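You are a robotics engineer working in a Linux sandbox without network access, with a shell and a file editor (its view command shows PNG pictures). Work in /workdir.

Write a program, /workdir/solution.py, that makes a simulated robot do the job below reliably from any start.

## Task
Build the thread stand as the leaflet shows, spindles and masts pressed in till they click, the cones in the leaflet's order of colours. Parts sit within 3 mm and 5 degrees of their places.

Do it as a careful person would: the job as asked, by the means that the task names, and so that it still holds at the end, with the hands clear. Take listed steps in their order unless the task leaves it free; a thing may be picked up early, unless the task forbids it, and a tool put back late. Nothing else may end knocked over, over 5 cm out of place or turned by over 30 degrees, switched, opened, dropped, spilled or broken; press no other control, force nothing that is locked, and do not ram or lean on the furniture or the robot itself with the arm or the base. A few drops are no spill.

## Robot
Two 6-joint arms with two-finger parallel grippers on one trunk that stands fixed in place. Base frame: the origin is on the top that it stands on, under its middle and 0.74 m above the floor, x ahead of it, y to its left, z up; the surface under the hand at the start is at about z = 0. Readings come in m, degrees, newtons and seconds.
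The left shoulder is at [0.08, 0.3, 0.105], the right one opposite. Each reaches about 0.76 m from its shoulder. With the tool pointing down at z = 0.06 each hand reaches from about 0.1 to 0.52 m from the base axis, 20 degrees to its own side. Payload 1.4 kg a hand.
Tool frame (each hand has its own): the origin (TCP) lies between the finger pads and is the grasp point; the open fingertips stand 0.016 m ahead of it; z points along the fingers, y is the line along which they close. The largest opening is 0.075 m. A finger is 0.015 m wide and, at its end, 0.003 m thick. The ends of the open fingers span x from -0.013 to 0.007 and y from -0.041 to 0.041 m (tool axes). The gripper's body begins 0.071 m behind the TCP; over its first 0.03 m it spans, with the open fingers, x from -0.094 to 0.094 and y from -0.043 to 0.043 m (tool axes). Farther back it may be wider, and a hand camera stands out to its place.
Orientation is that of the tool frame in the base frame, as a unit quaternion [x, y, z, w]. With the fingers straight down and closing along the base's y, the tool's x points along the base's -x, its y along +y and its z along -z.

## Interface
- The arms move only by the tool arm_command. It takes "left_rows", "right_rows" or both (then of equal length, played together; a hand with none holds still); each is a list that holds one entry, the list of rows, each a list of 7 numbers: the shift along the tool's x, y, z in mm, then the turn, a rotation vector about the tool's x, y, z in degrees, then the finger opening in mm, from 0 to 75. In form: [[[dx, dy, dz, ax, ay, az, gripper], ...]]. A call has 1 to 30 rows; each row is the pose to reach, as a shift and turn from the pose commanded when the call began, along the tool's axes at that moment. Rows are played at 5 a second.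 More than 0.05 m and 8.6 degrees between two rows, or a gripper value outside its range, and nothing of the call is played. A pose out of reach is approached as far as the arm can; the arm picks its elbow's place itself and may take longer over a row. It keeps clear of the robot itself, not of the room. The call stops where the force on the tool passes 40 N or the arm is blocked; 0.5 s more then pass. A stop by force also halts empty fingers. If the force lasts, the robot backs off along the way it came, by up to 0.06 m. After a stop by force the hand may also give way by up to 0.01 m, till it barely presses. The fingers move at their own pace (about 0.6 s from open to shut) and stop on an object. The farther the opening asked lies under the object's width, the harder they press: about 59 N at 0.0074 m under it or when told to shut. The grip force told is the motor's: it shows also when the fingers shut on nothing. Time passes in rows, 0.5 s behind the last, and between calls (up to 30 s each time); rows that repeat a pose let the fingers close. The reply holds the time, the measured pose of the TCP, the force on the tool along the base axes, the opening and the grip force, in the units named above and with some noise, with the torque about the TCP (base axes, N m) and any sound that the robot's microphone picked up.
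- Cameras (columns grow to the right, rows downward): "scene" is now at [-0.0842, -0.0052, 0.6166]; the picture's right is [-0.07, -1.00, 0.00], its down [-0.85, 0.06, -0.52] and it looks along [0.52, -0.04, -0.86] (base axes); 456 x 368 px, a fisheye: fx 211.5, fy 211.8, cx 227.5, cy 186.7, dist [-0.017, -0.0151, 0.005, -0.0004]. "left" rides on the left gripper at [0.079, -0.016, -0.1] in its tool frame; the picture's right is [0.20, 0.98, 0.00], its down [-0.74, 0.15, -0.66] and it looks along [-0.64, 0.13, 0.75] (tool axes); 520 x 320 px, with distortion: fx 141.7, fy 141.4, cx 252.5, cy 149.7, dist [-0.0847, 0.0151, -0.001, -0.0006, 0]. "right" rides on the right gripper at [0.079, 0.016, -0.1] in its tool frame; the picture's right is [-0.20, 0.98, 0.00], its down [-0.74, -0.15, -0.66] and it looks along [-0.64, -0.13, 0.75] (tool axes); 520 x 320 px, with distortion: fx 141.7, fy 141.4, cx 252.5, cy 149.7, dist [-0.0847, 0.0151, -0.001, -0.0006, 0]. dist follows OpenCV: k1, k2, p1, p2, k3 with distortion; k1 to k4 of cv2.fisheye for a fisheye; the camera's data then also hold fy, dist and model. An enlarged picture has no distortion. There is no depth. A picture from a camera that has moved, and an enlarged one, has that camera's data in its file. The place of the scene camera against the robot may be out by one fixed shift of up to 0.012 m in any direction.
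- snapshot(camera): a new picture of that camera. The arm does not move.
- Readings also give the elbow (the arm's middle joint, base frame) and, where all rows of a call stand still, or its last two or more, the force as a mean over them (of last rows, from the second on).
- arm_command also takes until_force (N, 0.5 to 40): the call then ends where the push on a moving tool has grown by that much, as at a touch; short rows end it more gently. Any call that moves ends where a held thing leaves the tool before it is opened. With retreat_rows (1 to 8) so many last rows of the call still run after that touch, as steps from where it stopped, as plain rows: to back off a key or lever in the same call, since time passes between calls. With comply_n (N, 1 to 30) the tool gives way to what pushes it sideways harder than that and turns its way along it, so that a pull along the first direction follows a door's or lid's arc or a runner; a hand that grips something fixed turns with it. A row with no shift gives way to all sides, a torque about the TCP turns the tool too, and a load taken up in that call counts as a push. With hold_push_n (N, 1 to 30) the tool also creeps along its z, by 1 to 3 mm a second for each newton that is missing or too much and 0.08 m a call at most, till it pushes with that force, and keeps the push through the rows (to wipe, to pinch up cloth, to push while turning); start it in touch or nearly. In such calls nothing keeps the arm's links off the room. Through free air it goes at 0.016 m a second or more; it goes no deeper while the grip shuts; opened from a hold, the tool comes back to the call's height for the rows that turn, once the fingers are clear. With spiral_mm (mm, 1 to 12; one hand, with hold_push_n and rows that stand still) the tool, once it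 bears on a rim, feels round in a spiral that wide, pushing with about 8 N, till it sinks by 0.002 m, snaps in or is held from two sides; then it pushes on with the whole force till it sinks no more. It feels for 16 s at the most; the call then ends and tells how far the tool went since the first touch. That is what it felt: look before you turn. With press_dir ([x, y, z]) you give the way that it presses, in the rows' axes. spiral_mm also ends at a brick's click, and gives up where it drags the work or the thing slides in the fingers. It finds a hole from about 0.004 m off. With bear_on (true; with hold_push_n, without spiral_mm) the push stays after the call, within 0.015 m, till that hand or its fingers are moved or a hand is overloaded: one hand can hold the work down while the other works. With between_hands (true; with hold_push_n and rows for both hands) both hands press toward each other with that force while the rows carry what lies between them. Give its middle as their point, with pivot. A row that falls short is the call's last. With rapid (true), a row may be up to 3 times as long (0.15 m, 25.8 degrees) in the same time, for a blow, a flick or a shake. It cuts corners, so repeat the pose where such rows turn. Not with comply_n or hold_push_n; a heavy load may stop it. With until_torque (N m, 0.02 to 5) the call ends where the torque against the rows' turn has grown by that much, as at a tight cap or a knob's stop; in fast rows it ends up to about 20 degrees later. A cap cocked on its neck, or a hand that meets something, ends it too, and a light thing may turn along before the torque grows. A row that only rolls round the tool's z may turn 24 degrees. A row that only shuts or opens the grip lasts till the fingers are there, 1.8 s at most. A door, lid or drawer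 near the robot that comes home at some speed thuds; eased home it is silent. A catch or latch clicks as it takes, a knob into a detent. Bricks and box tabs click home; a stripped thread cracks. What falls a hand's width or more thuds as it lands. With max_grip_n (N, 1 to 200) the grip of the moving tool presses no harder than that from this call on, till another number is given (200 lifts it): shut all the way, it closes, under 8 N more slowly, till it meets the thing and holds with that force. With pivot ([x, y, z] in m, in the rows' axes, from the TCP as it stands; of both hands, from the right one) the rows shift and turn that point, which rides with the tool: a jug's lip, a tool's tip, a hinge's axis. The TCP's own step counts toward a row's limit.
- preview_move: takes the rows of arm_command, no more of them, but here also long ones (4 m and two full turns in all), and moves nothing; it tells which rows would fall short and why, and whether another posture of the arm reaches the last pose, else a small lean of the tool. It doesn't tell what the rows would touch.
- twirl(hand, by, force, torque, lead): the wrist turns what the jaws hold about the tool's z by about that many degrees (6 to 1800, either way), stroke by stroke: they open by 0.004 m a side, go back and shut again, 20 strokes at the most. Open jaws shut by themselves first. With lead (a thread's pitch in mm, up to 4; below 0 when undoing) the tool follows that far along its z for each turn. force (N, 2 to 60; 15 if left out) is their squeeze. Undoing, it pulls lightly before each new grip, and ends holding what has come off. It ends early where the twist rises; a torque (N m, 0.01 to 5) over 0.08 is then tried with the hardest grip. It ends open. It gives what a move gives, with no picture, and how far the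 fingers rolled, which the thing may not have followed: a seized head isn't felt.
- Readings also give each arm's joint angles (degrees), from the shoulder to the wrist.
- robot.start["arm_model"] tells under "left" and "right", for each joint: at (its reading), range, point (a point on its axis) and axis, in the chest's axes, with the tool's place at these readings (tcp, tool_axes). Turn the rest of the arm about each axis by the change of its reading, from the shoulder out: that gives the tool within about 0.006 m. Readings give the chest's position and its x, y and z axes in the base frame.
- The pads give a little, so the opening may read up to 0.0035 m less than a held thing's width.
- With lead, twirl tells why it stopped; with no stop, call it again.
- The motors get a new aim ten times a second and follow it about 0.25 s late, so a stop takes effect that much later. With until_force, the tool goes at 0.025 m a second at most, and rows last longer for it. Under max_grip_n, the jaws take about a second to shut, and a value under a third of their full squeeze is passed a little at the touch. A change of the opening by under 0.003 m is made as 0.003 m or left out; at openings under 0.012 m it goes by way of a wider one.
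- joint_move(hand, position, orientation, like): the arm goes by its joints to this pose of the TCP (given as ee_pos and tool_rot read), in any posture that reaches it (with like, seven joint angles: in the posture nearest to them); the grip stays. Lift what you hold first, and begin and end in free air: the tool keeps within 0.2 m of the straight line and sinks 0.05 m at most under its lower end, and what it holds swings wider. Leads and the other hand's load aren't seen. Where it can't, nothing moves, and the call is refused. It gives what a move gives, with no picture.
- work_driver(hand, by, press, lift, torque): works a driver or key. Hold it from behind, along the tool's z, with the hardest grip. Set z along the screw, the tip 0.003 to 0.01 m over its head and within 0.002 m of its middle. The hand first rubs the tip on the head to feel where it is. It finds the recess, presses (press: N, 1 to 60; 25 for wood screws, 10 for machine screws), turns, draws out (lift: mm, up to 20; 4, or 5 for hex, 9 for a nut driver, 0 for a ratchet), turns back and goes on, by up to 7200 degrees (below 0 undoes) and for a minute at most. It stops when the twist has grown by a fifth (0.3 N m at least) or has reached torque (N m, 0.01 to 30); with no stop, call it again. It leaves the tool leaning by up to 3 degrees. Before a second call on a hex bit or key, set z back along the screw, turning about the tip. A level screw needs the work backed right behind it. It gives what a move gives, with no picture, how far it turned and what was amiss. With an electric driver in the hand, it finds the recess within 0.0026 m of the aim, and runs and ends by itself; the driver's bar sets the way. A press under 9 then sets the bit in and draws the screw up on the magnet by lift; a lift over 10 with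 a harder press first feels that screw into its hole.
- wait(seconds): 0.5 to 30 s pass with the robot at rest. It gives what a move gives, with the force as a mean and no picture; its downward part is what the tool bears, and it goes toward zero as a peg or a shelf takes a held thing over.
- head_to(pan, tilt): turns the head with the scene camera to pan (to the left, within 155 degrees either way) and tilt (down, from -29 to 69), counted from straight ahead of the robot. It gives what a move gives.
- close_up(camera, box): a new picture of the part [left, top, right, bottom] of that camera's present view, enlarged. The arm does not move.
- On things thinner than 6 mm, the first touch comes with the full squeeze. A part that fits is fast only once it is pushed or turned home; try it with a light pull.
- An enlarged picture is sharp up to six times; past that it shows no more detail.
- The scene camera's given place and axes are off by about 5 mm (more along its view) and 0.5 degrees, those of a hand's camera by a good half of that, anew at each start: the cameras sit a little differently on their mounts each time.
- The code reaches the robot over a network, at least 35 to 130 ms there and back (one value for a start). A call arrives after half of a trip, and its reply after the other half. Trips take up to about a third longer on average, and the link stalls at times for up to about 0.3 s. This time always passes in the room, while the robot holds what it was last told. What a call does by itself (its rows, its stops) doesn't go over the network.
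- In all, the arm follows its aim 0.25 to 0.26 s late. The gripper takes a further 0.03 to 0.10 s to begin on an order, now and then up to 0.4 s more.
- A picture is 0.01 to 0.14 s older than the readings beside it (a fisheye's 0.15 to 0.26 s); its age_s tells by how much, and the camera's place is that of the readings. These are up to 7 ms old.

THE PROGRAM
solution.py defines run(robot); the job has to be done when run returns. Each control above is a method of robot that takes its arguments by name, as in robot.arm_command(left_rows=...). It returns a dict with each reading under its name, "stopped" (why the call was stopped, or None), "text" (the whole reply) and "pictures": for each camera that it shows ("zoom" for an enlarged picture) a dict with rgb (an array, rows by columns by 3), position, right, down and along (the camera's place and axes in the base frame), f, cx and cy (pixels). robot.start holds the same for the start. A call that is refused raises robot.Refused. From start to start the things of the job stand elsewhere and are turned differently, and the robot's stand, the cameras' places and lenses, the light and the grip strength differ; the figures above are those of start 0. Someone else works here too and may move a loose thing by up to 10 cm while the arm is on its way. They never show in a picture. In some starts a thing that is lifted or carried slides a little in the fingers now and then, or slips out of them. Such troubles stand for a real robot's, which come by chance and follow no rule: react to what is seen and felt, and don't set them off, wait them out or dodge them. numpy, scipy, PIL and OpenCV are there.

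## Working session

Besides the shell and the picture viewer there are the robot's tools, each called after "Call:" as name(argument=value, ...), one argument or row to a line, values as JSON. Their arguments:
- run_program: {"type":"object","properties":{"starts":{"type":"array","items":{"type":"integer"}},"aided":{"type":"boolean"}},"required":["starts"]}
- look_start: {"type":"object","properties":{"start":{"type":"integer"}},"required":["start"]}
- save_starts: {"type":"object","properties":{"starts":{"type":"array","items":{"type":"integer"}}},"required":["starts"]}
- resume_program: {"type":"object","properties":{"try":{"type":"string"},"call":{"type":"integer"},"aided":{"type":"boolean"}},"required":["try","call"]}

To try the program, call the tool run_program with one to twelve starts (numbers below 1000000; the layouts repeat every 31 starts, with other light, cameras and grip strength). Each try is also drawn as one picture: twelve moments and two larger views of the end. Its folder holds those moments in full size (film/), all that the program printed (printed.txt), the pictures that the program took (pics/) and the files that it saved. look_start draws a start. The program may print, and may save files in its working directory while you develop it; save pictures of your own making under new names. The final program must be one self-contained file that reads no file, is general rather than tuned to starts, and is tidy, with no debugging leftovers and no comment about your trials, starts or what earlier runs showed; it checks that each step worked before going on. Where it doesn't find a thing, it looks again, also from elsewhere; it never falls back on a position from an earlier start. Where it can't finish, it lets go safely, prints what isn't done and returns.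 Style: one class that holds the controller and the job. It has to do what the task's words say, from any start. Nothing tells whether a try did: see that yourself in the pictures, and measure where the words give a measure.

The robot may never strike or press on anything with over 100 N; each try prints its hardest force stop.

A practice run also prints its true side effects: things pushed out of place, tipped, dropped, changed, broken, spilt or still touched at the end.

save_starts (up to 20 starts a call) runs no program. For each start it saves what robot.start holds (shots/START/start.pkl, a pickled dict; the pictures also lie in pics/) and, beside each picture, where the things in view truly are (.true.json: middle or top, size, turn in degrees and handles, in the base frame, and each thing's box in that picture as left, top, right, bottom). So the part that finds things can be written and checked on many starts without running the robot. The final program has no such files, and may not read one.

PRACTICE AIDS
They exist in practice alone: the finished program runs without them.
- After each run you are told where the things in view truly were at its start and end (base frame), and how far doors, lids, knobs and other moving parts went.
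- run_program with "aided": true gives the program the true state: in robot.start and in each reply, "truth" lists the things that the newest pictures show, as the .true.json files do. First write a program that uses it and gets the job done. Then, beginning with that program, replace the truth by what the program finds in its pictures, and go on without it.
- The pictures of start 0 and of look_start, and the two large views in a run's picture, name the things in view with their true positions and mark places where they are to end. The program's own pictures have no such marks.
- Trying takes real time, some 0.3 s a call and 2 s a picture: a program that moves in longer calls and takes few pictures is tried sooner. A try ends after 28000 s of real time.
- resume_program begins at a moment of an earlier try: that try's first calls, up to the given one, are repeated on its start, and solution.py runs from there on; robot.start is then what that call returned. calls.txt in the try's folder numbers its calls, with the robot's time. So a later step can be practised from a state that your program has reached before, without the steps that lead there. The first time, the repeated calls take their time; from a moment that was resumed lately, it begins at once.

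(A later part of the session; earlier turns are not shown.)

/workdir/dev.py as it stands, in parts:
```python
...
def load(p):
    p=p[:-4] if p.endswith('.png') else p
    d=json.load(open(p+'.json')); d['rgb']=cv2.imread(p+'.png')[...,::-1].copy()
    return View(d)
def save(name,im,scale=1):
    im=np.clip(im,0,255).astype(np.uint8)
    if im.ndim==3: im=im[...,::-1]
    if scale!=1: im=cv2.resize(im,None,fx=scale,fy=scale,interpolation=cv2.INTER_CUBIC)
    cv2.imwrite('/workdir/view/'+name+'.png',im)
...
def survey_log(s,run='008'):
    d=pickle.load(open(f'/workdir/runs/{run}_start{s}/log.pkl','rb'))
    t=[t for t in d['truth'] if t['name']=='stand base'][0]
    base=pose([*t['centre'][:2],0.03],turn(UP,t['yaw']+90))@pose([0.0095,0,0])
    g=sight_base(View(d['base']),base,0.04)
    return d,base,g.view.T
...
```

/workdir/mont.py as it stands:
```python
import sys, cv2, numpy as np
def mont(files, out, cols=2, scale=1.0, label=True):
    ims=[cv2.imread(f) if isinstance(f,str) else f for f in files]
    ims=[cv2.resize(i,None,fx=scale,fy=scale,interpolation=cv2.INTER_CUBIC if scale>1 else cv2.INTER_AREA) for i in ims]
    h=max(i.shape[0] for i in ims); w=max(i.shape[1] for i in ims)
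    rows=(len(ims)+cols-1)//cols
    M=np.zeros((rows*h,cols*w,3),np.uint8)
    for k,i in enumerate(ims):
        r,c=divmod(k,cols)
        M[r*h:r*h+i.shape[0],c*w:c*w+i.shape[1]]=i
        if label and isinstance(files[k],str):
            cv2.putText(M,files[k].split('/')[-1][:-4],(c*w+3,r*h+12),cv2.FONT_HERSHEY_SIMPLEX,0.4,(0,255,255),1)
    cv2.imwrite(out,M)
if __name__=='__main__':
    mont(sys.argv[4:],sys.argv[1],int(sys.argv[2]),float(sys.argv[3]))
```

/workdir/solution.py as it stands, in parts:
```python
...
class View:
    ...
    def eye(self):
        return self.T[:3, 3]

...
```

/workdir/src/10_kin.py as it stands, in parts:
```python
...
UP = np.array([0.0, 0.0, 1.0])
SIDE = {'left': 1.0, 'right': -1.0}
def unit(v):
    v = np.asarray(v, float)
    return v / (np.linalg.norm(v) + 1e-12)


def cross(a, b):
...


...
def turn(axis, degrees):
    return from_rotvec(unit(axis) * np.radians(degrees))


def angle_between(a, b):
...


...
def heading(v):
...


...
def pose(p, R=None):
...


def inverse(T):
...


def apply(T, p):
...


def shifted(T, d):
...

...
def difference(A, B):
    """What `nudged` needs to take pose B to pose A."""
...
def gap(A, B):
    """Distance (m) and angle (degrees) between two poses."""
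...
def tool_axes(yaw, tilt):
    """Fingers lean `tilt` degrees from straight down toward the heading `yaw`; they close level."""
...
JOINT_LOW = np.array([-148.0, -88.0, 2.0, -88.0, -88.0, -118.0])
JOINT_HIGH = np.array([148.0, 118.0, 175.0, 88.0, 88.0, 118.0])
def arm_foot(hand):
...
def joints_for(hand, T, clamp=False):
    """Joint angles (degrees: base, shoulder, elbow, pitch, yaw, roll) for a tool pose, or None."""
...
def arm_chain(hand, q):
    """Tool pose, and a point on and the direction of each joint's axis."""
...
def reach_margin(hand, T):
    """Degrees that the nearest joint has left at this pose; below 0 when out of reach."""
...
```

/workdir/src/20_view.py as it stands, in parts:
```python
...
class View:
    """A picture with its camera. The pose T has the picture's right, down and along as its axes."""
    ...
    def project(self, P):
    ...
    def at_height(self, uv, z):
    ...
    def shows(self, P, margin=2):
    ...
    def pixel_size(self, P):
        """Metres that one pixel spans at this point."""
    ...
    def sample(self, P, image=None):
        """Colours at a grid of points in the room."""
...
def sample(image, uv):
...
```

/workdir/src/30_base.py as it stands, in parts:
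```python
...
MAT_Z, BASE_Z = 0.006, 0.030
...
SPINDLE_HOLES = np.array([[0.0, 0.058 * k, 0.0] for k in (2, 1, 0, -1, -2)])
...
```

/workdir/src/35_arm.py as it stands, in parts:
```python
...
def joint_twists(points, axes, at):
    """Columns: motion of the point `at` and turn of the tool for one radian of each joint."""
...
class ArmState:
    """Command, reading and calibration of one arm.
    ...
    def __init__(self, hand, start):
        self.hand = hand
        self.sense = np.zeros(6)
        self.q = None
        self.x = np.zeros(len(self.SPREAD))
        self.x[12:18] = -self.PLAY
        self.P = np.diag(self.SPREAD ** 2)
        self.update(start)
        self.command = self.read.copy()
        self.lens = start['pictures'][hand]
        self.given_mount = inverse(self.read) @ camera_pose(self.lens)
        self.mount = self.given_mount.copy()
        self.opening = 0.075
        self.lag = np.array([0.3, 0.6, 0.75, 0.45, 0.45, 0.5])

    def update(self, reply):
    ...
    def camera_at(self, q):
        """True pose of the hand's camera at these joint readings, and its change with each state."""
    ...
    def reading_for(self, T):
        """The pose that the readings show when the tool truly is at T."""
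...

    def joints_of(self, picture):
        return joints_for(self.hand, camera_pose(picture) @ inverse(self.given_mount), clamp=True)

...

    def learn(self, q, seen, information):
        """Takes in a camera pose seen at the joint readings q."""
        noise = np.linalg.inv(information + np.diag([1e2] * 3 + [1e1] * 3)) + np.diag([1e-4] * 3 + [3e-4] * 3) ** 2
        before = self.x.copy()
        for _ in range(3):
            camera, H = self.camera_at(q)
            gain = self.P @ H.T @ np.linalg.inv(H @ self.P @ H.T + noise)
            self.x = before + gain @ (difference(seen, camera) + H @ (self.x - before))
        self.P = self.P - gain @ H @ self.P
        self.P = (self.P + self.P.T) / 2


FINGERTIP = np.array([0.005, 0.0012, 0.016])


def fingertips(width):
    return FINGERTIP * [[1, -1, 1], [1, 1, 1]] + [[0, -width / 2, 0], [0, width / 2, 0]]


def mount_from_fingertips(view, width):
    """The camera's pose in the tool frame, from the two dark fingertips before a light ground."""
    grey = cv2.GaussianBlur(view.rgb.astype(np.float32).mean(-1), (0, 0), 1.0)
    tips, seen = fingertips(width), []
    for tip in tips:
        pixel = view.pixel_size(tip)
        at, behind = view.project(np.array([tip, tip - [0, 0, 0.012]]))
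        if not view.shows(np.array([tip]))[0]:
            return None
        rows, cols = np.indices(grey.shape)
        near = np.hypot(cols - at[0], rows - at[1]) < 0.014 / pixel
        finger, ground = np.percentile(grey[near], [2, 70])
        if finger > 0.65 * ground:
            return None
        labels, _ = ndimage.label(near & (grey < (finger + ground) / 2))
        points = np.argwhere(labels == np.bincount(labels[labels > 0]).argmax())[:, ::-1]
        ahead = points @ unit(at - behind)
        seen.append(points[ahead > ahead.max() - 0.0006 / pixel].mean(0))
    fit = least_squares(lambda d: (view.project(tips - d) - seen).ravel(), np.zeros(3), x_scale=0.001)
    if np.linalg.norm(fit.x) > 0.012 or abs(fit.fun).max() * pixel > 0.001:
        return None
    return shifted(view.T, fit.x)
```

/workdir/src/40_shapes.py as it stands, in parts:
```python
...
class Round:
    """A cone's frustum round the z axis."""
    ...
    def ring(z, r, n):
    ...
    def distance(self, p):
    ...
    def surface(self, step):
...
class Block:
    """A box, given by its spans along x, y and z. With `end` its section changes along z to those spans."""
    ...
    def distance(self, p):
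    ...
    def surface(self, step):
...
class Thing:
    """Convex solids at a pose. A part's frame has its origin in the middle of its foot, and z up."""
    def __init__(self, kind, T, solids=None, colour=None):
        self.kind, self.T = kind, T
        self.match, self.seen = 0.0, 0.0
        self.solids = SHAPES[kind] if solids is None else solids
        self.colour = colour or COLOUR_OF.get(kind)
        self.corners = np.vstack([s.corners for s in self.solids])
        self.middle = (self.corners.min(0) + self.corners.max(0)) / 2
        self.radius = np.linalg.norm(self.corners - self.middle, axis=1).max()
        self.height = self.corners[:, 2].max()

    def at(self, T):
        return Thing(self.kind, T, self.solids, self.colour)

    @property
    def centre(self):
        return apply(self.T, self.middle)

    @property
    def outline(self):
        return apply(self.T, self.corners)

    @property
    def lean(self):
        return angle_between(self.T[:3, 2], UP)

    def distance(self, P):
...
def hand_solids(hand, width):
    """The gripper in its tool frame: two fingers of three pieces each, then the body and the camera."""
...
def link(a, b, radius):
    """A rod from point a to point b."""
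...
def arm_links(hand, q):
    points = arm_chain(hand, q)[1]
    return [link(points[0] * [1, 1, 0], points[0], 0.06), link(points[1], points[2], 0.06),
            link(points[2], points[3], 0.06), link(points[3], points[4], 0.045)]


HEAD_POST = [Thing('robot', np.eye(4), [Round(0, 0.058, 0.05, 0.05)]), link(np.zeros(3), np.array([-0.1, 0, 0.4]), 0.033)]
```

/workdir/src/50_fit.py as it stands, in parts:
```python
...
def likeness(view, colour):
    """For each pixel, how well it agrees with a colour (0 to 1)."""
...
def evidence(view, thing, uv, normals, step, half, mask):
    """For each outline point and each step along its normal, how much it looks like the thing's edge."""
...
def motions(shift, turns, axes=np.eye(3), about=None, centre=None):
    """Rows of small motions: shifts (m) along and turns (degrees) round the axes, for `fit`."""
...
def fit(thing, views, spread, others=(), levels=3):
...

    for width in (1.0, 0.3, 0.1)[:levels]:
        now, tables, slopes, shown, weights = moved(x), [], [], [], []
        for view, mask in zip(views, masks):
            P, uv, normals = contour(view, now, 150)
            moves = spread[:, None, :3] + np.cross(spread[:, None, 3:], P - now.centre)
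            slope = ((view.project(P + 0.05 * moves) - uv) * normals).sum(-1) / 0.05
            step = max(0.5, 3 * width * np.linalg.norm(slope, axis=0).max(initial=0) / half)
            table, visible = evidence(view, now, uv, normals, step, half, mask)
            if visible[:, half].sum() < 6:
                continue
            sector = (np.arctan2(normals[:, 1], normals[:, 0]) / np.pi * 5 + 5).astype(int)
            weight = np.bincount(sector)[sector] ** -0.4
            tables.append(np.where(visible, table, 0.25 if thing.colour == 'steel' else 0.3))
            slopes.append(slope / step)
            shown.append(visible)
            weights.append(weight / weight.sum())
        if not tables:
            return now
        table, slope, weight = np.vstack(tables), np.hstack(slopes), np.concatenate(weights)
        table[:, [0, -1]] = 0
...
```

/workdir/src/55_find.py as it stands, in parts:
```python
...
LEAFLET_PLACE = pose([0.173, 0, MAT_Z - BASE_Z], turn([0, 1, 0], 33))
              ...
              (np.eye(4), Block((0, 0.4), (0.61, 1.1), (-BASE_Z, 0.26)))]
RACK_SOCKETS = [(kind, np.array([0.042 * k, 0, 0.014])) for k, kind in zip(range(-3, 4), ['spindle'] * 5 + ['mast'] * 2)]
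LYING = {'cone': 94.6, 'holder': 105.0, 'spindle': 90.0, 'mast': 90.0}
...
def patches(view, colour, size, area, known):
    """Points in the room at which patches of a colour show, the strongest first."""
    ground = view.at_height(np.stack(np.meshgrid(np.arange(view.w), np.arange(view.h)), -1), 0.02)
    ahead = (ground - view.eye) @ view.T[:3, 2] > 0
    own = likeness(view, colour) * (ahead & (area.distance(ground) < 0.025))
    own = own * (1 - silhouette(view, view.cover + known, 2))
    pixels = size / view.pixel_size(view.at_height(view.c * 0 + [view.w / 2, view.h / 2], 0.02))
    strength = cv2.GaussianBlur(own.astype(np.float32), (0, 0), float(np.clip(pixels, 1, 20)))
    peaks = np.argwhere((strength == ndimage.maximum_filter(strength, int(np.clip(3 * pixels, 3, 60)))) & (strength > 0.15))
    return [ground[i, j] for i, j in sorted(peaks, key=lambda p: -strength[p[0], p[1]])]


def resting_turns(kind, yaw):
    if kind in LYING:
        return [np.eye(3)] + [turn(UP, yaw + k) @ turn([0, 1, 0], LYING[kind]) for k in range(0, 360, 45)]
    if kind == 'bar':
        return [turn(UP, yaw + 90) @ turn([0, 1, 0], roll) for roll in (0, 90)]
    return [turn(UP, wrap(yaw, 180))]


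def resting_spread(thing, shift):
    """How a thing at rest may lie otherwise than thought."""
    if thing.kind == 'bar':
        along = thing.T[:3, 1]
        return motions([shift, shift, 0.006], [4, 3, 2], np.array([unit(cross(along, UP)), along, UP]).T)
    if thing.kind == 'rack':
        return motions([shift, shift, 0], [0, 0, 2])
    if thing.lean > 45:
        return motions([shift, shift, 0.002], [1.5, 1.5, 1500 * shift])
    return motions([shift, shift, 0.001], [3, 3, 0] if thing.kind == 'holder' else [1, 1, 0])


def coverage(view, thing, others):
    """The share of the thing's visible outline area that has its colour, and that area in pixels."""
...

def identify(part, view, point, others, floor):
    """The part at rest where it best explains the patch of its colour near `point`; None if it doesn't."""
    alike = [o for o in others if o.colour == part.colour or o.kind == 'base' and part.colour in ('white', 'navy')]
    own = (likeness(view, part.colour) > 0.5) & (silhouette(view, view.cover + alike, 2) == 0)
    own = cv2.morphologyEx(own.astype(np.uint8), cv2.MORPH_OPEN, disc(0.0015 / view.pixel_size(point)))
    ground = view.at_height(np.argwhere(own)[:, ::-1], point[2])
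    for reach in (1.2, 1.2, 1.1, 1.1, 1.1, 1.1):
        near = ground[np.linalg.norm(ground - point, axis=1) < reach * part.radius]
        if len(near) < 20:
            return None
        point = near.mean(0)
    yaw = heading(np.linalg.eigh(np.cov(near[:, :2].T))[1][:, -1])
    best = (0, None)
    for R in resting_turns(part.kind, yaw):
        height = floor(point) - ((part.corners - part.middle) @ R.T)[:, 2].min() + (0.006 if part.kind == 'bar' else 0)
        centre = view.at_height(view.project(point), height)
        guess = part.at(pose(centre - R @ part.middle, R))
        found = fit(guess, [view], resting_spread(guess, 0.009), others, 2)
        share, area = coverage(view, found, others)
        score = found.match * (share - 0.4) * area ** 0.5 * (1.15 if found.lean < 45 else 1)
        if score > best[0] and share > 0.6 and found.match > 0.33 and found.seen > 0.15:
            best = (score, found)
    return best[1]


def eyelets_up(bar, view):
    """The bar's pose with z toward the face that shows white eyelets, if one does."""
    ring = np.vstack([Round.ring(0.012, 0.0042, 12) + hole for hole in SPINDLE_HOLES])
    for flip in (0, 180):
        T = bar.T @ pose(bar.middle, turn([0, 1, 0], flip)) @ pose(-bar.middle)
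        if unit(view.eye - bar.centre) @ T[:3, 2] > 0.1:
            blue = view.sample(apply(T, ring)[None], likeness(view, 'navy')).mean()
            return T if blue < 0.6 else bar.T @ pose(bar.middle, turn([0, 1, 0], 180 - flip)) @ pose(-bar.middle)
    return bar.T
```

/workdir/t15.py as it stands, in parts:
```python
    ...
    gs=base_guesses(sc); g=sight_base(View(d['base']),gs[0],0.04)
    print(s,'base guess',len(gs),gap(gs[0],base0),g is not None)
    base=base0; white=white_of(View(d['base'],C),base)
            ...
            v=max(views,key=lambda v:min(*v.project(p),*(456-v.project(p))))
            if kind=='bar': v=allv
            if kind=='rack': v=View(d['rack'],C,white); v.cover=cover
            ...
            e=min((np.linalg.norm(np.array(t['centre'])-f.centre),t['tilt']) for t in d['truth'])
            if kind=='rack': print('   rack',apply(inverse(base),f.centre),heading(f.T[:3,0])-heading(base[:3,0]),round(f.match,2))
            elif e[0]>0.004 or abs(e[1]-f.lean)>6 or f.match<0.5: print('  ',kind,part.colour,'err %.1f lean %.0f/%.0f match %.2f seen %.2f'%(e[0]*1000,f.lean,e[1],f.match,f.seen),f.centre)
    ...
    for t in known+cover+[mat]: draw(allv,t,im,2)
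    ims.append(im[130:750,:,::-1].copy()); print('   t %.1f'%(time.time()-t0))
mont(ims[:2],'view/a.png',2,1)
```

View /workdir/view/a.png

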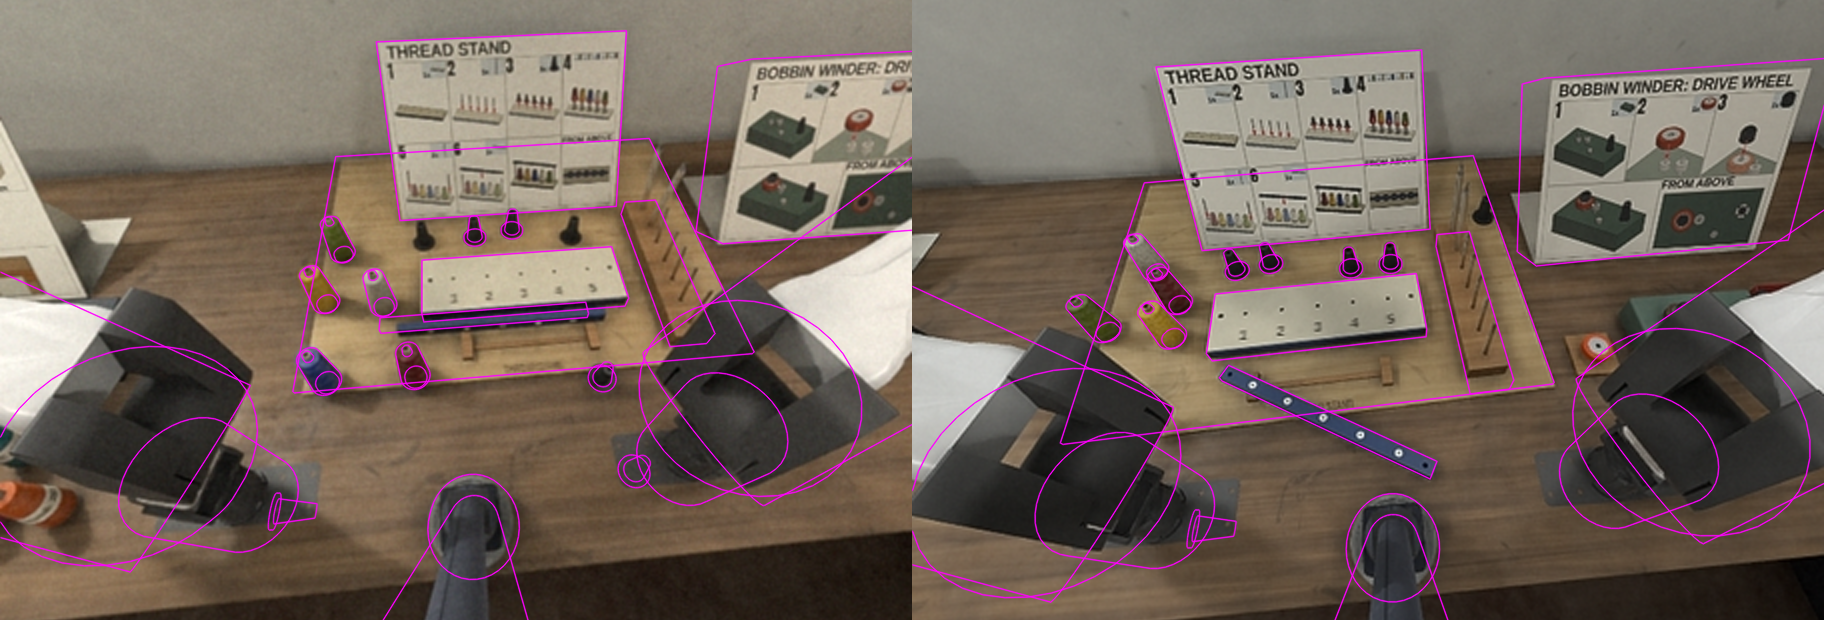

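```bash
cd /workdir && python3 - <<'EOF'
s=open('src/55_find.py').read()
s=s.replace("for roll in (0, 90)]","for roll in (0, 90, 180, 270)]")
s=s.replace("return motions([shift, shift, 0.006], [4, 3, 2], np.array","return motions([shift, 2 * shift, 0.006], [4, 3, 2], np.array")
s=s.replace("return motions([shift, shift, 0], [0, 0, 2])","return motions([2.5 * shift, shift, 0], [0, 0, 2], thing.T[:3, :3])")
s=s.replace('''        score = found.match * (share - 0.4) * area ** 0.5 * (1.15 if found.lean < 45 else 1)
        if score > best[0] and share > 0.6 and found.match > 0.33 and found.seen > 0.15:''','''        score = found.match * (share - 0.4) * area ** 0.5 * (1.15 if found.lean < 45 else 1)
        if part.kind == 'bar':
            score *= 0.3 + eyelet_share(view, found)
        if score > best[0] and share > 0.6 and found.match > 0.38 and found.seen > 0.15:''')
s=s[:s.index("def eyelets_up")]
s=s.replace('''def identify(''','''def eyelet_share(view, bar):
    """How well the bar's white eyelets show where this pose has them; middling if they face away."""
    if unit(view.eye - bar.centre) @ bar.T[:3, 2] < 0.15:
        return 0.4
    rings = np.vstack([Round.ring(bar.height, 0.004, 12) + hole for hole in SPINDLE_HOLES])
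    return 1 - view.sample(apply(bar.T, rings)[None], likeness(view, 'navy')).mean()


def identify(''')
open('src/55_find.py','w').write(s)
s=open('src/50_fit.py').read()
s=s.replace('''            table, visible = evidence(view, now, uv, normals, step, half, mask)
''','''            table, visible = evidence(view, now, uv, normals, step, half, mask)
            for other in others:
                if other.kind in ('base', 'rack') and thing.colour == 'steel':
                    visible[other.distance(P) < 0] = False
''')
open('src/50_fit.py','w').write(s)
s=open('src/40_shapes.py').read()
s=s.replace('''    return [link(points[0] * [1, 1, 0], points[0], 0.06), link(points[1], points[2], 0.06),
            link(points[2], points[3], 0.06), link(points[3], points[4], 0.045)]''','''    foot = Thing('robot', pose(points[0] * [1, 1, 0]), [Block((-0.045, 0.045), (-0.11, 0.11), (0, 0.012)),
                                                        Round(0, 0.06, 0.13, 0.06)])
    elbow = points[2] + 0.03 * unit(points[2] - points[1])
    return [foot, link(points[1], elbow, 0.068), link(points[2], points[3], 0.06), link(points[3], points[4], 0.045)]''')
s=s.replace("link(np.zeros(3), np.array([-0.1, 0, 0.4]), 0.033)]","link(np.zeros(3), np.array([-0.09, 0, 0.4]), 0.028)]")
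open('src/40_shapes.py','w').write(s)
s=open('t15.py').read()
s=s.replace("if kind=='bar': v=allv","if kind=='bar': v=views[0] if s in (1,3,8,14,16,18,0) else allv").replace("print(s,'base guess',len(gs),gap(gs[0],base0),g is not None)","print(s)").replace("; print('   t %.1f'%(time.time()-t0))","")
s=s.replace("if kind=='rack': print('   rack',apply(inverse(base),f.centre),heading(f.T[:3,0])-heading(base[:3,0]),round(f.match,2))","if kind=='rack': print('   rack',apply(inverse(base),f.centre),round(f.match,2))")
open('t15.py','w').write(s)
EOF
python3 t15.py 0 11 1 2 3 4 6 8 12 14 16 18
cat > t16.py <<'EOF'
from dev import *
for s in [0,1,2,4]:
    d=pickle.load(open(f'runs/008_start{s}/log.pkl','rb')); st=pickle.load(open(f'shots/{s}/start.pkl','rb'))
    a=ArmState('right',st); v=View(d['tipsright'],a.given_mount); tips=fingertips(0.0749)
    print(v.project(tips).round(0).tolist(),v.pixel_size(tips[0]),v.shows(tips))
EOF
python3 t16.py
```

```text
0
   rack [ 0.0007 -0.2504 -0.008 ] 0.57
   bar navy err 5.2 lean 92/90 match 0.50 seen 0.92 [ 0.2833 -0.0651  0.0216]
   holder black err 3.8 lean 7/10 match 0.48 seen 0.93 [ 0.1794 -0.2074  0.0251]
   got holder None 5 tried 6
11
   rack [ 0.0011 -0.2498 -0.008 ] 0.67
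   bar navy err 3.8 lean 96/4 match 0.69 seen 1.00 [0.162  0.088  0.0206]
   got cone blue 0 tried 0
1
   rack [ 0.0012 -0.2487 -0.008 ] 0.59
   bar navy err 5.7 lean 2/0 match 0.61 seen 0.92 [ 0.2483 -0.102   0.0195]
   holder black err 4.7 lean 7/13 match 0.51 seen 1.00 [ 0.181  -0.0552  0.0254]
   holder black err 3.0 lean 1/0 match 0.40 seen 1.00 [ 0.5328 -0.422   0.0311]
2
   rack [ 0.0011 -0.2489 -0.008 ] 0.59
   got rack None 1 tried 4
   bar navy err 6.0 lean 93/5 match 0.76 seen 1.00 [ 0.2037 -0.0765  0.0228]
3
   rack [ 0.0018 -0.2494 -0.008 ] 0.57
   bar navy err 5.0 lean 2/0 match 0.73 seen 1.00 [ 0.2644 -0.1003  0.0197]
   cone green err 0.6 lean 0/0 match 0.44 seen 1.00 [0.3409 0.1937 0.0535]
   holder black err 4.7 lean 8/11 match 0.54 seen 1.00 [0.1764 0.0029 0.0249]
4
   rack [ 0.0014 -0.2488 -0.008 ] 0.57
   bar navy err 60.7 lean 90/0 match 0.50 seen 0.77 [ 0.1741 -0.1103  0.017 ]
   got holder None 4 tried 13
6
   rack [ 0.001  -0.2482 -0.008 ] 0.55
   bar navy err 6.4 lean 93/6 match 0.72 seen 0.76 [ 0.184  -0.1207  0.0183]
   got cone yellow 0 tried 2
   holder black err 0.9 lean 2/0 match 0.48 seen 0.84 [0.4829 0.2121 0.0308]
   got holder None 4 tried 18
8
   got rack None 0 tried 6
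   bar navy err 10.4 lean 0/0 match 0.64 seen 0.84 [ 0.2365 -0.1043  0.0152]
   cone yellow err 11.6 lean 94/95 match 0.62 seen 0.50 [0.3102 0.3365 0.0194]
   got holder None 4 tried 17
12
   rack [ 0.0012 -0.2495 -0.008 ] 0.58
   bar navy err 8.1 lean 95/10 match 0.79 seen 0.82 [ 0.1831 -0.1002  0.0187]
14
   got rack None 0 tried 3
   bar navy err 10.7 lean 0/0 match 0.60 seen 0.78 [ 0.2281 -0.1212  0.0147]
   got holder None 5 tried 6
16
   rack [ 0.001  -0.2496 -0.008 ] 0.55
   bar navy err 11.4 lean 0/0 match 0.67 seen 0.86 [ 0.236  -0.1112  0.0145]
18
   rack [ 0.0013 -0.2482 -0.008 ] 0.53
   bar navy err 5.4 lean 2/0 match 0.73 seen 1.00 [ 0.2475 -0.0994  0.0193]
[[83.0, 196.0], [446.0, 133.0]] 0.00021654441678672055 [ True  True]
[[82.0, 196.0], [445.0, 132.0]] 0.00021671369441799486 [ True  True]
[[81.0, 195.0], [444.0, 132.0]] 0.0002167645334142376 [ True  True]
[[82.0, 196.0], [445.0, 132.0]] 0.00021644036099125098 [ True  True]
```

```bash
cd /workdir && cat > t16.py <<'EOF'
from dev import *
src=open('src/35_arm.py').read(); src=src[src.index('def mount_from'):].replace("    if np.linalg.norm(fit.x) > 0.012","    global R; R=np.r_[fit.x*1000,fit.fun*pixel*1000]\n    if np.linalg.norm(fit.x) > 0.012"); exec(src)
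for h in SIDE:
  A=[]
  for s in [0,1,2,3,4,6,8,11,12,14,16,18]:
    d=pickle.load(open(f'runs/008_start{s}/log.pkl','rb')); st=pickle.load(open(f'shots/{s}/start.pkl','rb'))
    a=ArmState(h,st); v=View(d['tips'+h],a.given_mount); R=None
    mount_from_fingertips(v,0.0749); A.append(R)
    if R is None: print(h,s,None)
  A=np.array([a for a in A if a is not None]); print(h,A.mean(0).round(2),A.std(0).round(2))
EOF
python3 t16.py
```

```text
left [-0.46  0.21  1.49 -0.02  0.09  0.02 -0.1 ] [1.22 1.82 2.22 0.02 0.11 0.02 0.11]
right [-4.76  0.6   2.78  0.6   3.37 -0.56 -3.11] [3.59 2.48 3.99 0.45 2.5  0.41 2.31]
```

```bash
cd /workdir && python3 - <<'EOF'
s=open('src/35_arm.py').read()
s=s.replace("labels, _ = ndimage.label(near & (grey < (finger + ground) / 2))","labels, _ = ndimage.label(near & (grey < 0.65 * finger + 0.35 * ground))")
s=s.replace("FINGERTIP = np.array([0.005, 0.0012, 0.016])","FINGERTIP = np.array([0.005, 0.0012, 0.015])")
s=s.replace('''        self.opening = 0.075
        self.lag = np.array([0.3, 0.6, 0.75, 0.45, 0.45, 0.5])
''','''        self.opening, self.held, self.white, self.in_step = 0.075, None, None, True
''')
s=s.replace('''    def joints_of(self, picture):''','''    def joints_to(self, T):
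        """The joint readings at which the tool truly is at T, or the nearest within reach."""
        return np.clip(joints_for(self.hand, self.reading_for(T), clamp=True), JOINT_LOW + 1, JOINT_HIGH - 1)

    def joints_of(self, picture):''')
s=s.replace('''    def learn(self, q, seen, information):
        """Takes in a camera pose seen at the joint readings q."""
        noise = np.linalg.inv(information + np.diag([1e2] * 3 + [1e1] * 3)) + np.diag([1e-4] * 3 + [3e-4] * 3) ** 2
        before = self.x.copy()
        for _ in range(3):
            camera, H = self.camera_at(q)
            gain = self.P @ H.T @ np.linalg.inv(H @ self.P @ H.T + noise)
            self.x = before + gain @ (difference(seen, camera) + H @ (self.x - before))
        self.P = self.P - gain @ H @ self.P
        self.P = (self.P + self.P.T) / 2
''','''    def learn(self, q, seen, information):
        """Takes in a camera pose seen at the joint readings q, unless it is past belief."""
        noise = np.linalg.inv(information + np.diag([1e2] * 3 + [1e1] * 3)) + np.diag([1e-4] * 3 + [3e-4] * 3) ** 2
        before = self.x.copy()
        for _ in range(3):
            camera, H = self.camera_at(q)
            trust = np.linalg.inv(H @ self.P @ H.T + noise)
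            gain, miss = self.P @ H.T @ trust, difference(seen, camera) + H @ (self.x - before)
            self.x = before + gain @ miss
        self.surprise = miss @ trust @ miss
        if self.surprise > 80:
            self.x = before
            return False
        self.P = self.P - gain @ H @ self.P
        self.P = (self.P + self.P.T) / 2
        return True
''')
open('src/35_arm.py','w').write(s)
s=open('src/40_shapes.py').read()
s=s.replace('''        self.corners = np.vstack([s.corners for s in self.solids])
        self.middle = (self.corners.min(0) + self.corners.max(0)) / 2
''','''        self.corners = np.vstack([s.corners for s in self.solids])
        self.middle = (self.corners.min(0) + self.corners.max(0)) / 2
        self.centre = apply(T, self.middle)
''').replace('''    @property
    def centre(self):
        return apply(self.T, self.middle)

''','')
open('src/40_shapes.py','w').write(s)
s=open('src/55_find.py').read()
s=s.replace('''    if thing.lean > 45:
        return motions([shift, shift, 0.002], [1.5, 1.5, 1500 * shift])
    return motions([shift, shift, 0.001], [3, 3, 0] if thing.kind == 'holder' else [1, 1, 0])
''','''    if thing.lean > 45:
        return motions([shift, shift, 0.002], [1.5, 1.5, 1500 * shift])
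    if thing.colour == 'steel':
        return motions([0.001, 0.001, 0.0004], [3, 3, 0], about=thing.T[:3, 3], centre=thing.centre)
    return motions([shift, shift, 0.0015], [4, 4, 0] if thing.kind == 'holder' else [1, 1, 0])
''')
s=s.replace('''RACK_SOCKETS =''','''BAR_REST = [Block((-0.146, -0.098), (y - 0.008, y + 0.008), (MAT_Z - BASE_Z, -0.012)) for y in (-0.1, 0.1)] + [
    Block((-0.129, -0.115), (-0.1, 0.1), (MAT_Z - BASE_Z, -0.02))]
RACK_SOCKETS =''')
s=s.replace("pixels = size / view.pixel_size(view.at_height(view.c * 0 + [view.w / 2, view.h / 2], 0.02))","pixels = size / view.pixel_size(ground[view.h // 2, view.w // 2])")
open('src/55_find.py','w').write(s)
EOF
cat > src/60_plan.py <<'EOF'


# ---------------------------------------------------------------- planning

GRIP_HEIGHTS = {'spindle': (0.066, 0.082), 'mast': (0.115, 0.135), 'holder': (0.034, 0.042), 'cone': (0.066, 0.076)}
FRICTION = np.array([0.2, 0.5, 0.5, 0.35, 0.4, 0.4])
STIFFNESS = np.array([80.0, 80.0, 80.0, 10.0, 10.0, 10.0])
NEVER = 60.0


@lru_cache(maxsize=None)
def hand_points(hand, millimetres):
    solids = hand_solids(hand, millimetres / 1000)
    return np.vstack([s.surface(0.007 if k in (0, 3) else 0.014) for k, s in enumerate(solids)])


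def clearances(P, obstacles, enough=0.03):
    """For each set of points in P, its least distance from the obstacles. The ground may come nearer."""
    gaps = np.full(P.shape[:2], enough)
    low, high = P.min((0, 1)), P.max((0, 1))
    for thing in obstacles:
        if np.linalg.norm(thing.centre - np.clip(thing.centre, low, high)) < thing.radius + enough:
            corners = thing.outline
            near = ((P > corners.min(0) - enough) & (P < corners.max(0) + enough)).all(-1)
            gaps[near] = np.minimum(gaps[near], thing.distance(P[near]) + (0.008 if thing.kind == 'ground' else 0))
    return gaps.min(1)


def room_along(hand, joints, points, obstacles):
    """The room that the arm and the points on its tool have at each of these postures."""
    chains = [arm_chain(hand, q) for q in joints]
    bones = np.array([np.vstack([np.linspace(p[2], p[3], 6), p[4]]) for _, p, _ in chains])
    return np.minimum(clearances(np.array([apply(T, points) for T, _, _ in chains]), obstacles),
                      clearances(bones, obstacles, 0.08) - 0.05)


class Grip:
    """A way to hold a part: the tool's pose in the part's frame, the width between the pads, and its cost."""

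    def __init__(self, T, width, cost=0.0):
        self.T, self.width, self.cost = T, width, cost
        self.camera_below = T[2, 0] < 0.05


@lru_cache(maxsize=None)
def grips(kind):
    part, found = Thing(kind, np.eye(4)), []
    if kind == 'bar':
        for roll, width in ((0, 0.022), (90, 0.012), (270, 0.012)):
            for lean, depth, along in product(range(-40, 41, 5), (0.005, 0.010), (0, 0.029, -0.029)):
                T = pose(part.middle + [0, along, 0], turn([0, 1, 0], roll) @ tool_axes(90, lean)) @ pose([0, 0, -depth])
                found.append(Grip(T, width, (lean / 30) ** 2 + 50 * depth + 40 * abs(along) + (3 if roll else 0)))
    else:
        for (rank, height), lean, depth in product(enumerate(GRIP_HEIGHTS[kind]), range(-70, 71, 5), (0, 0.011)):
            if depth == 0 or (kind != 'cone' and abs(lean) > 25):
                T = pose([0, 0, height], tool_axes(0, lean)) @ pose([0, 0, -depth])
                width = -2 * min(s.distance(np.array([0.1, 0, height - 0.01])) - 0.1 for s in part.solids)
                found.append(Grip(T, width, ((abs(lean) - 10) / 20) ** 2 + 0.5 * rank + 150 * depth + (lean < 0)))
    body = np.vstack([s.surface(0.01) for hand in SIDE for s in hand_solids(hand, 0)[6:]])
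    return sorted((g for g in found if part.distance(apply(g.T, body)).min() > 0.008), key=lambda g: g.cost)


def pushing(hand, q, point, force):
    """The joint command under which the soft arm, standing at q, pushes `point` of its tool down."""
    T, points, axes = arm_chain(hand, q)
    return q + np.degrees(joint_twists(points, axes, apply(T, point))[2] * -force / STIFFNESS)


def posture_cost(arm, T, push=None):
    q = joints_for(arm.hand, T)
    if q is None:
        return NEVER
    q = q - np.degrees(arm.x[:6])
    extremes = np.array([q] if push is None else [q, pushing(arm.hand, q, push, 25)])
    margin = min((extremes - JOINT_LOW).min(), (JOINT_HIGH - extremes).min(), (q[2] - 26) / 2)
    return NEVER if margin < 2.5 else max(0, (9 - margin) / 4) ** 2 + (q[4] / 50) ** 2 + (q[5] / 70) ** 2


class Way:
    """A pose of the tool at its work, the straight way `free` by which the open hand comes or leaves, and
    the straight way `carry` by which it brings or lifts the part."""

    def __init__(self, T, free, carry, opening, cost):
        self.T, self.free, self.carry, self.opening, self.cost = T, free, carry, opening, cost


def best_way(arm, part, grip, carry, obstacles, bound=NEVER, eye=None, press=False):
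    """The cheapest way to have the part, where it is, in this grip. `eye` is to see the part's foot."""
    options, foot = [], inverse(grip.T)[:3, 3]
    for spin in range(0, 360, 180 if part.kind == 'bar' else 10):
        T = part.T @ pose([0, 0, 0], turn(UP, spin)) @ grip.T
        slant = (T[2, 1] / 0.2) ** 2 if part.lean > 45 else 0
        if T[2, 2] > 0.2 or slant > 3:
            continue
        cost = posture_cost(arm, T, foot if press else None)
        cost = max(cost, posture_cost(arm, shifted(T, carry))) if cost < bound else cost
        for extra, free in ((0, -0.075 * T[:3, 2]), (0.2, 0.07 * UP)) if cost < bound else ():
            options.append((max(cost, posture_cost(arm, shifted(T, free))) + slant + extra, T, free))
    best = None
    for cost, T, free in sorted(options, key=lambda option: option[0]):
        if cost >= bound:
            break
        if eye is not None:
            P = apply(shifted(T, 0.7 * carry), hand_points(arm.hand, 20)) - part.T[:3, 3] - 0.7 * carry
            aside = np.linalg.norm(np.cross(P, unit(eye - part.T[:3, 3])), axis=1).min()
            cost += 2 * np.clip((0.025 - aside) / 0.02, 0, 1)
        steps = [t * free for t in (0, 0.15, 0.3, 0.5, 0.75, 1)] + [t * carry for t in (0.3, 0.65, 1)]
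        joints = [joints_for(arm.hand, shifted(T, step), clamp=True) for step in steps]
        for extra, spare in ((0, 0.024), (0.4, 0.015), (1.5, 0.009)):
            if cost + extra >= bound:
                break
            opening = min(grip.width + spare, 0.075)
            room = room_along(arm.hand, joints, hand_points(arm.hand, round(opening * 1000)), obstacles).min()
            total = cost + extra + max(0, (0.013 - room) / 0.004) ** 2 + max(0, -room / 0.001)
            if total < bound:
                best, bound = Way(T, free, carry, opening, total), total
            if room > 0.013 or room < -0.015:
                break
    return best


def raised(hand, T, height):
    """Joints for the tool this much higher, leaning outward as far as it must to reach."""
    outward = cross(unit((T[:3, 3] - arm_foot(hand)) * [1, 1, 0]), UP)
    poses = [pose(T[:3, 3] + height * UP, turn(outward, lean) @ T[:3, :3]) for lean in range(0, 61, 5)]
    best = max(poses, key=lambda P: min(reach_margin(hand, P), 6))
    return np.clip(joints_for(hand, best, clamp=True), JOINT_LOW + 2, JOINT_HIGH - 2)


def through(hand, postures):
    """Postures in short steps from the first through the others."""
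    path = [postures[0]]
    for a, b in zip(postures, postures[1:]):
        distance, angle = gap(arm_chain(hand, a)[0], arm_chain(hand, b)[0])
        count = int(max(distance / 0.025, angle / 6, abs(b - a).max() / 5)) + 1
        path += list(np.linspace(a, b, count + 1)[1:])
    return path


def route(hand, start, goal, points, obstacles):
    """Postures from one tool pose to another that keep clear of the obstacles, or as clear as can be."""
    a, b = (joints_for(hand, T, clamp=True) for T in (start, goal))
    heights = (0, 0.03, 0.07, 0.12, 0.18)
    vias = [[raised(hand, T, h) for T, h in ((start, i), (goal, j)) if h]
            for i, j in sorted(product(heights, heights), key=sum)]
    random = np.random.default_rng(0)
    for _ in range(60):
        ends = vias[random.integers(len(heights) ** 2)]
        middle = raised(hand, arm_chain(hand, (a + b) / 2 + random.normal(size=6) * 18)[0], random.uniform(0, 0.2))
        vias.append(ends[:1] + [middle] + ends[1:])
    best = (np.inf, None)
    for via in vias:
        path = through(hand, [a, *via, b])
        room, gone = room_along(hand, path, points, obstacles), np.arange(len(path))
        wanted = np.minimum(0.028, np.minimum(room[0] + 0.004 * gone, room[-1] + 0.004 * gone[::-1]))
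        lack = (wanted - room).max()
        if lack < best[0]:
            best = (lack, path)
        if lack < 0.003:
            break
    return best[1]
EOF
sed -i '1i from functools import lru_cache\nfrom itertools import product\n' src/10_kin.py
cat > t17.py <<'EOF'
from dev import *
import time
for k in ['spindle','mast','holder','cone','bar']:
    g=grips(k); print(k,len(g),sorted(set(round(x.width,4) for x in g)))
print(len(hand_points('right',20)))
for h in SIDE:
    q=np.array([98*SIDE[h],12,55,80,0,0.]); T,P,_=arm_chain(h,q); print(T[:3,3],P[2],angle_between(T[:3,2],-UP))
d,base,C=survey_log(11); v=View(d['leaflet'],C)
T=base@LEAFLET_PLACE
ys=np.arange(0.216,-0.216,-0.0005); zs=np.arange(0.305,0,-0.0005)
P=np.stack(np.broadcast_arrays(0,ys[None,:],zs[:,None]),-1).astype(float)
im=v.sample(apply(T,P))
d,base,C=survey_log(1); v=View(d['leaflet'],C); im2=v.sample(apply(base@LEAFLET_PLACE,P))
save('a',np.hstack([im,im2*1.3]))
EOF
python3 t17.py
```

```text
spindle 94 [np.float64(0.006)]
mast 94 [np.float64(0.011)]
holder 94 [np.float64(0.0316), np.float64(0.0362)]
cone 58 [np.float64(0.0346), np.float64(0.0362)]
bar 240 [0.012, 0.022]
1250
[0.0084 0.6673 0.2887] [0.0496 0.3742 0.3632] 33.000000000323496
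[ 0.0084 -0.6673  0.2887] [ 0.0496 -0.3742  0.3632] 33.000000000323496
```

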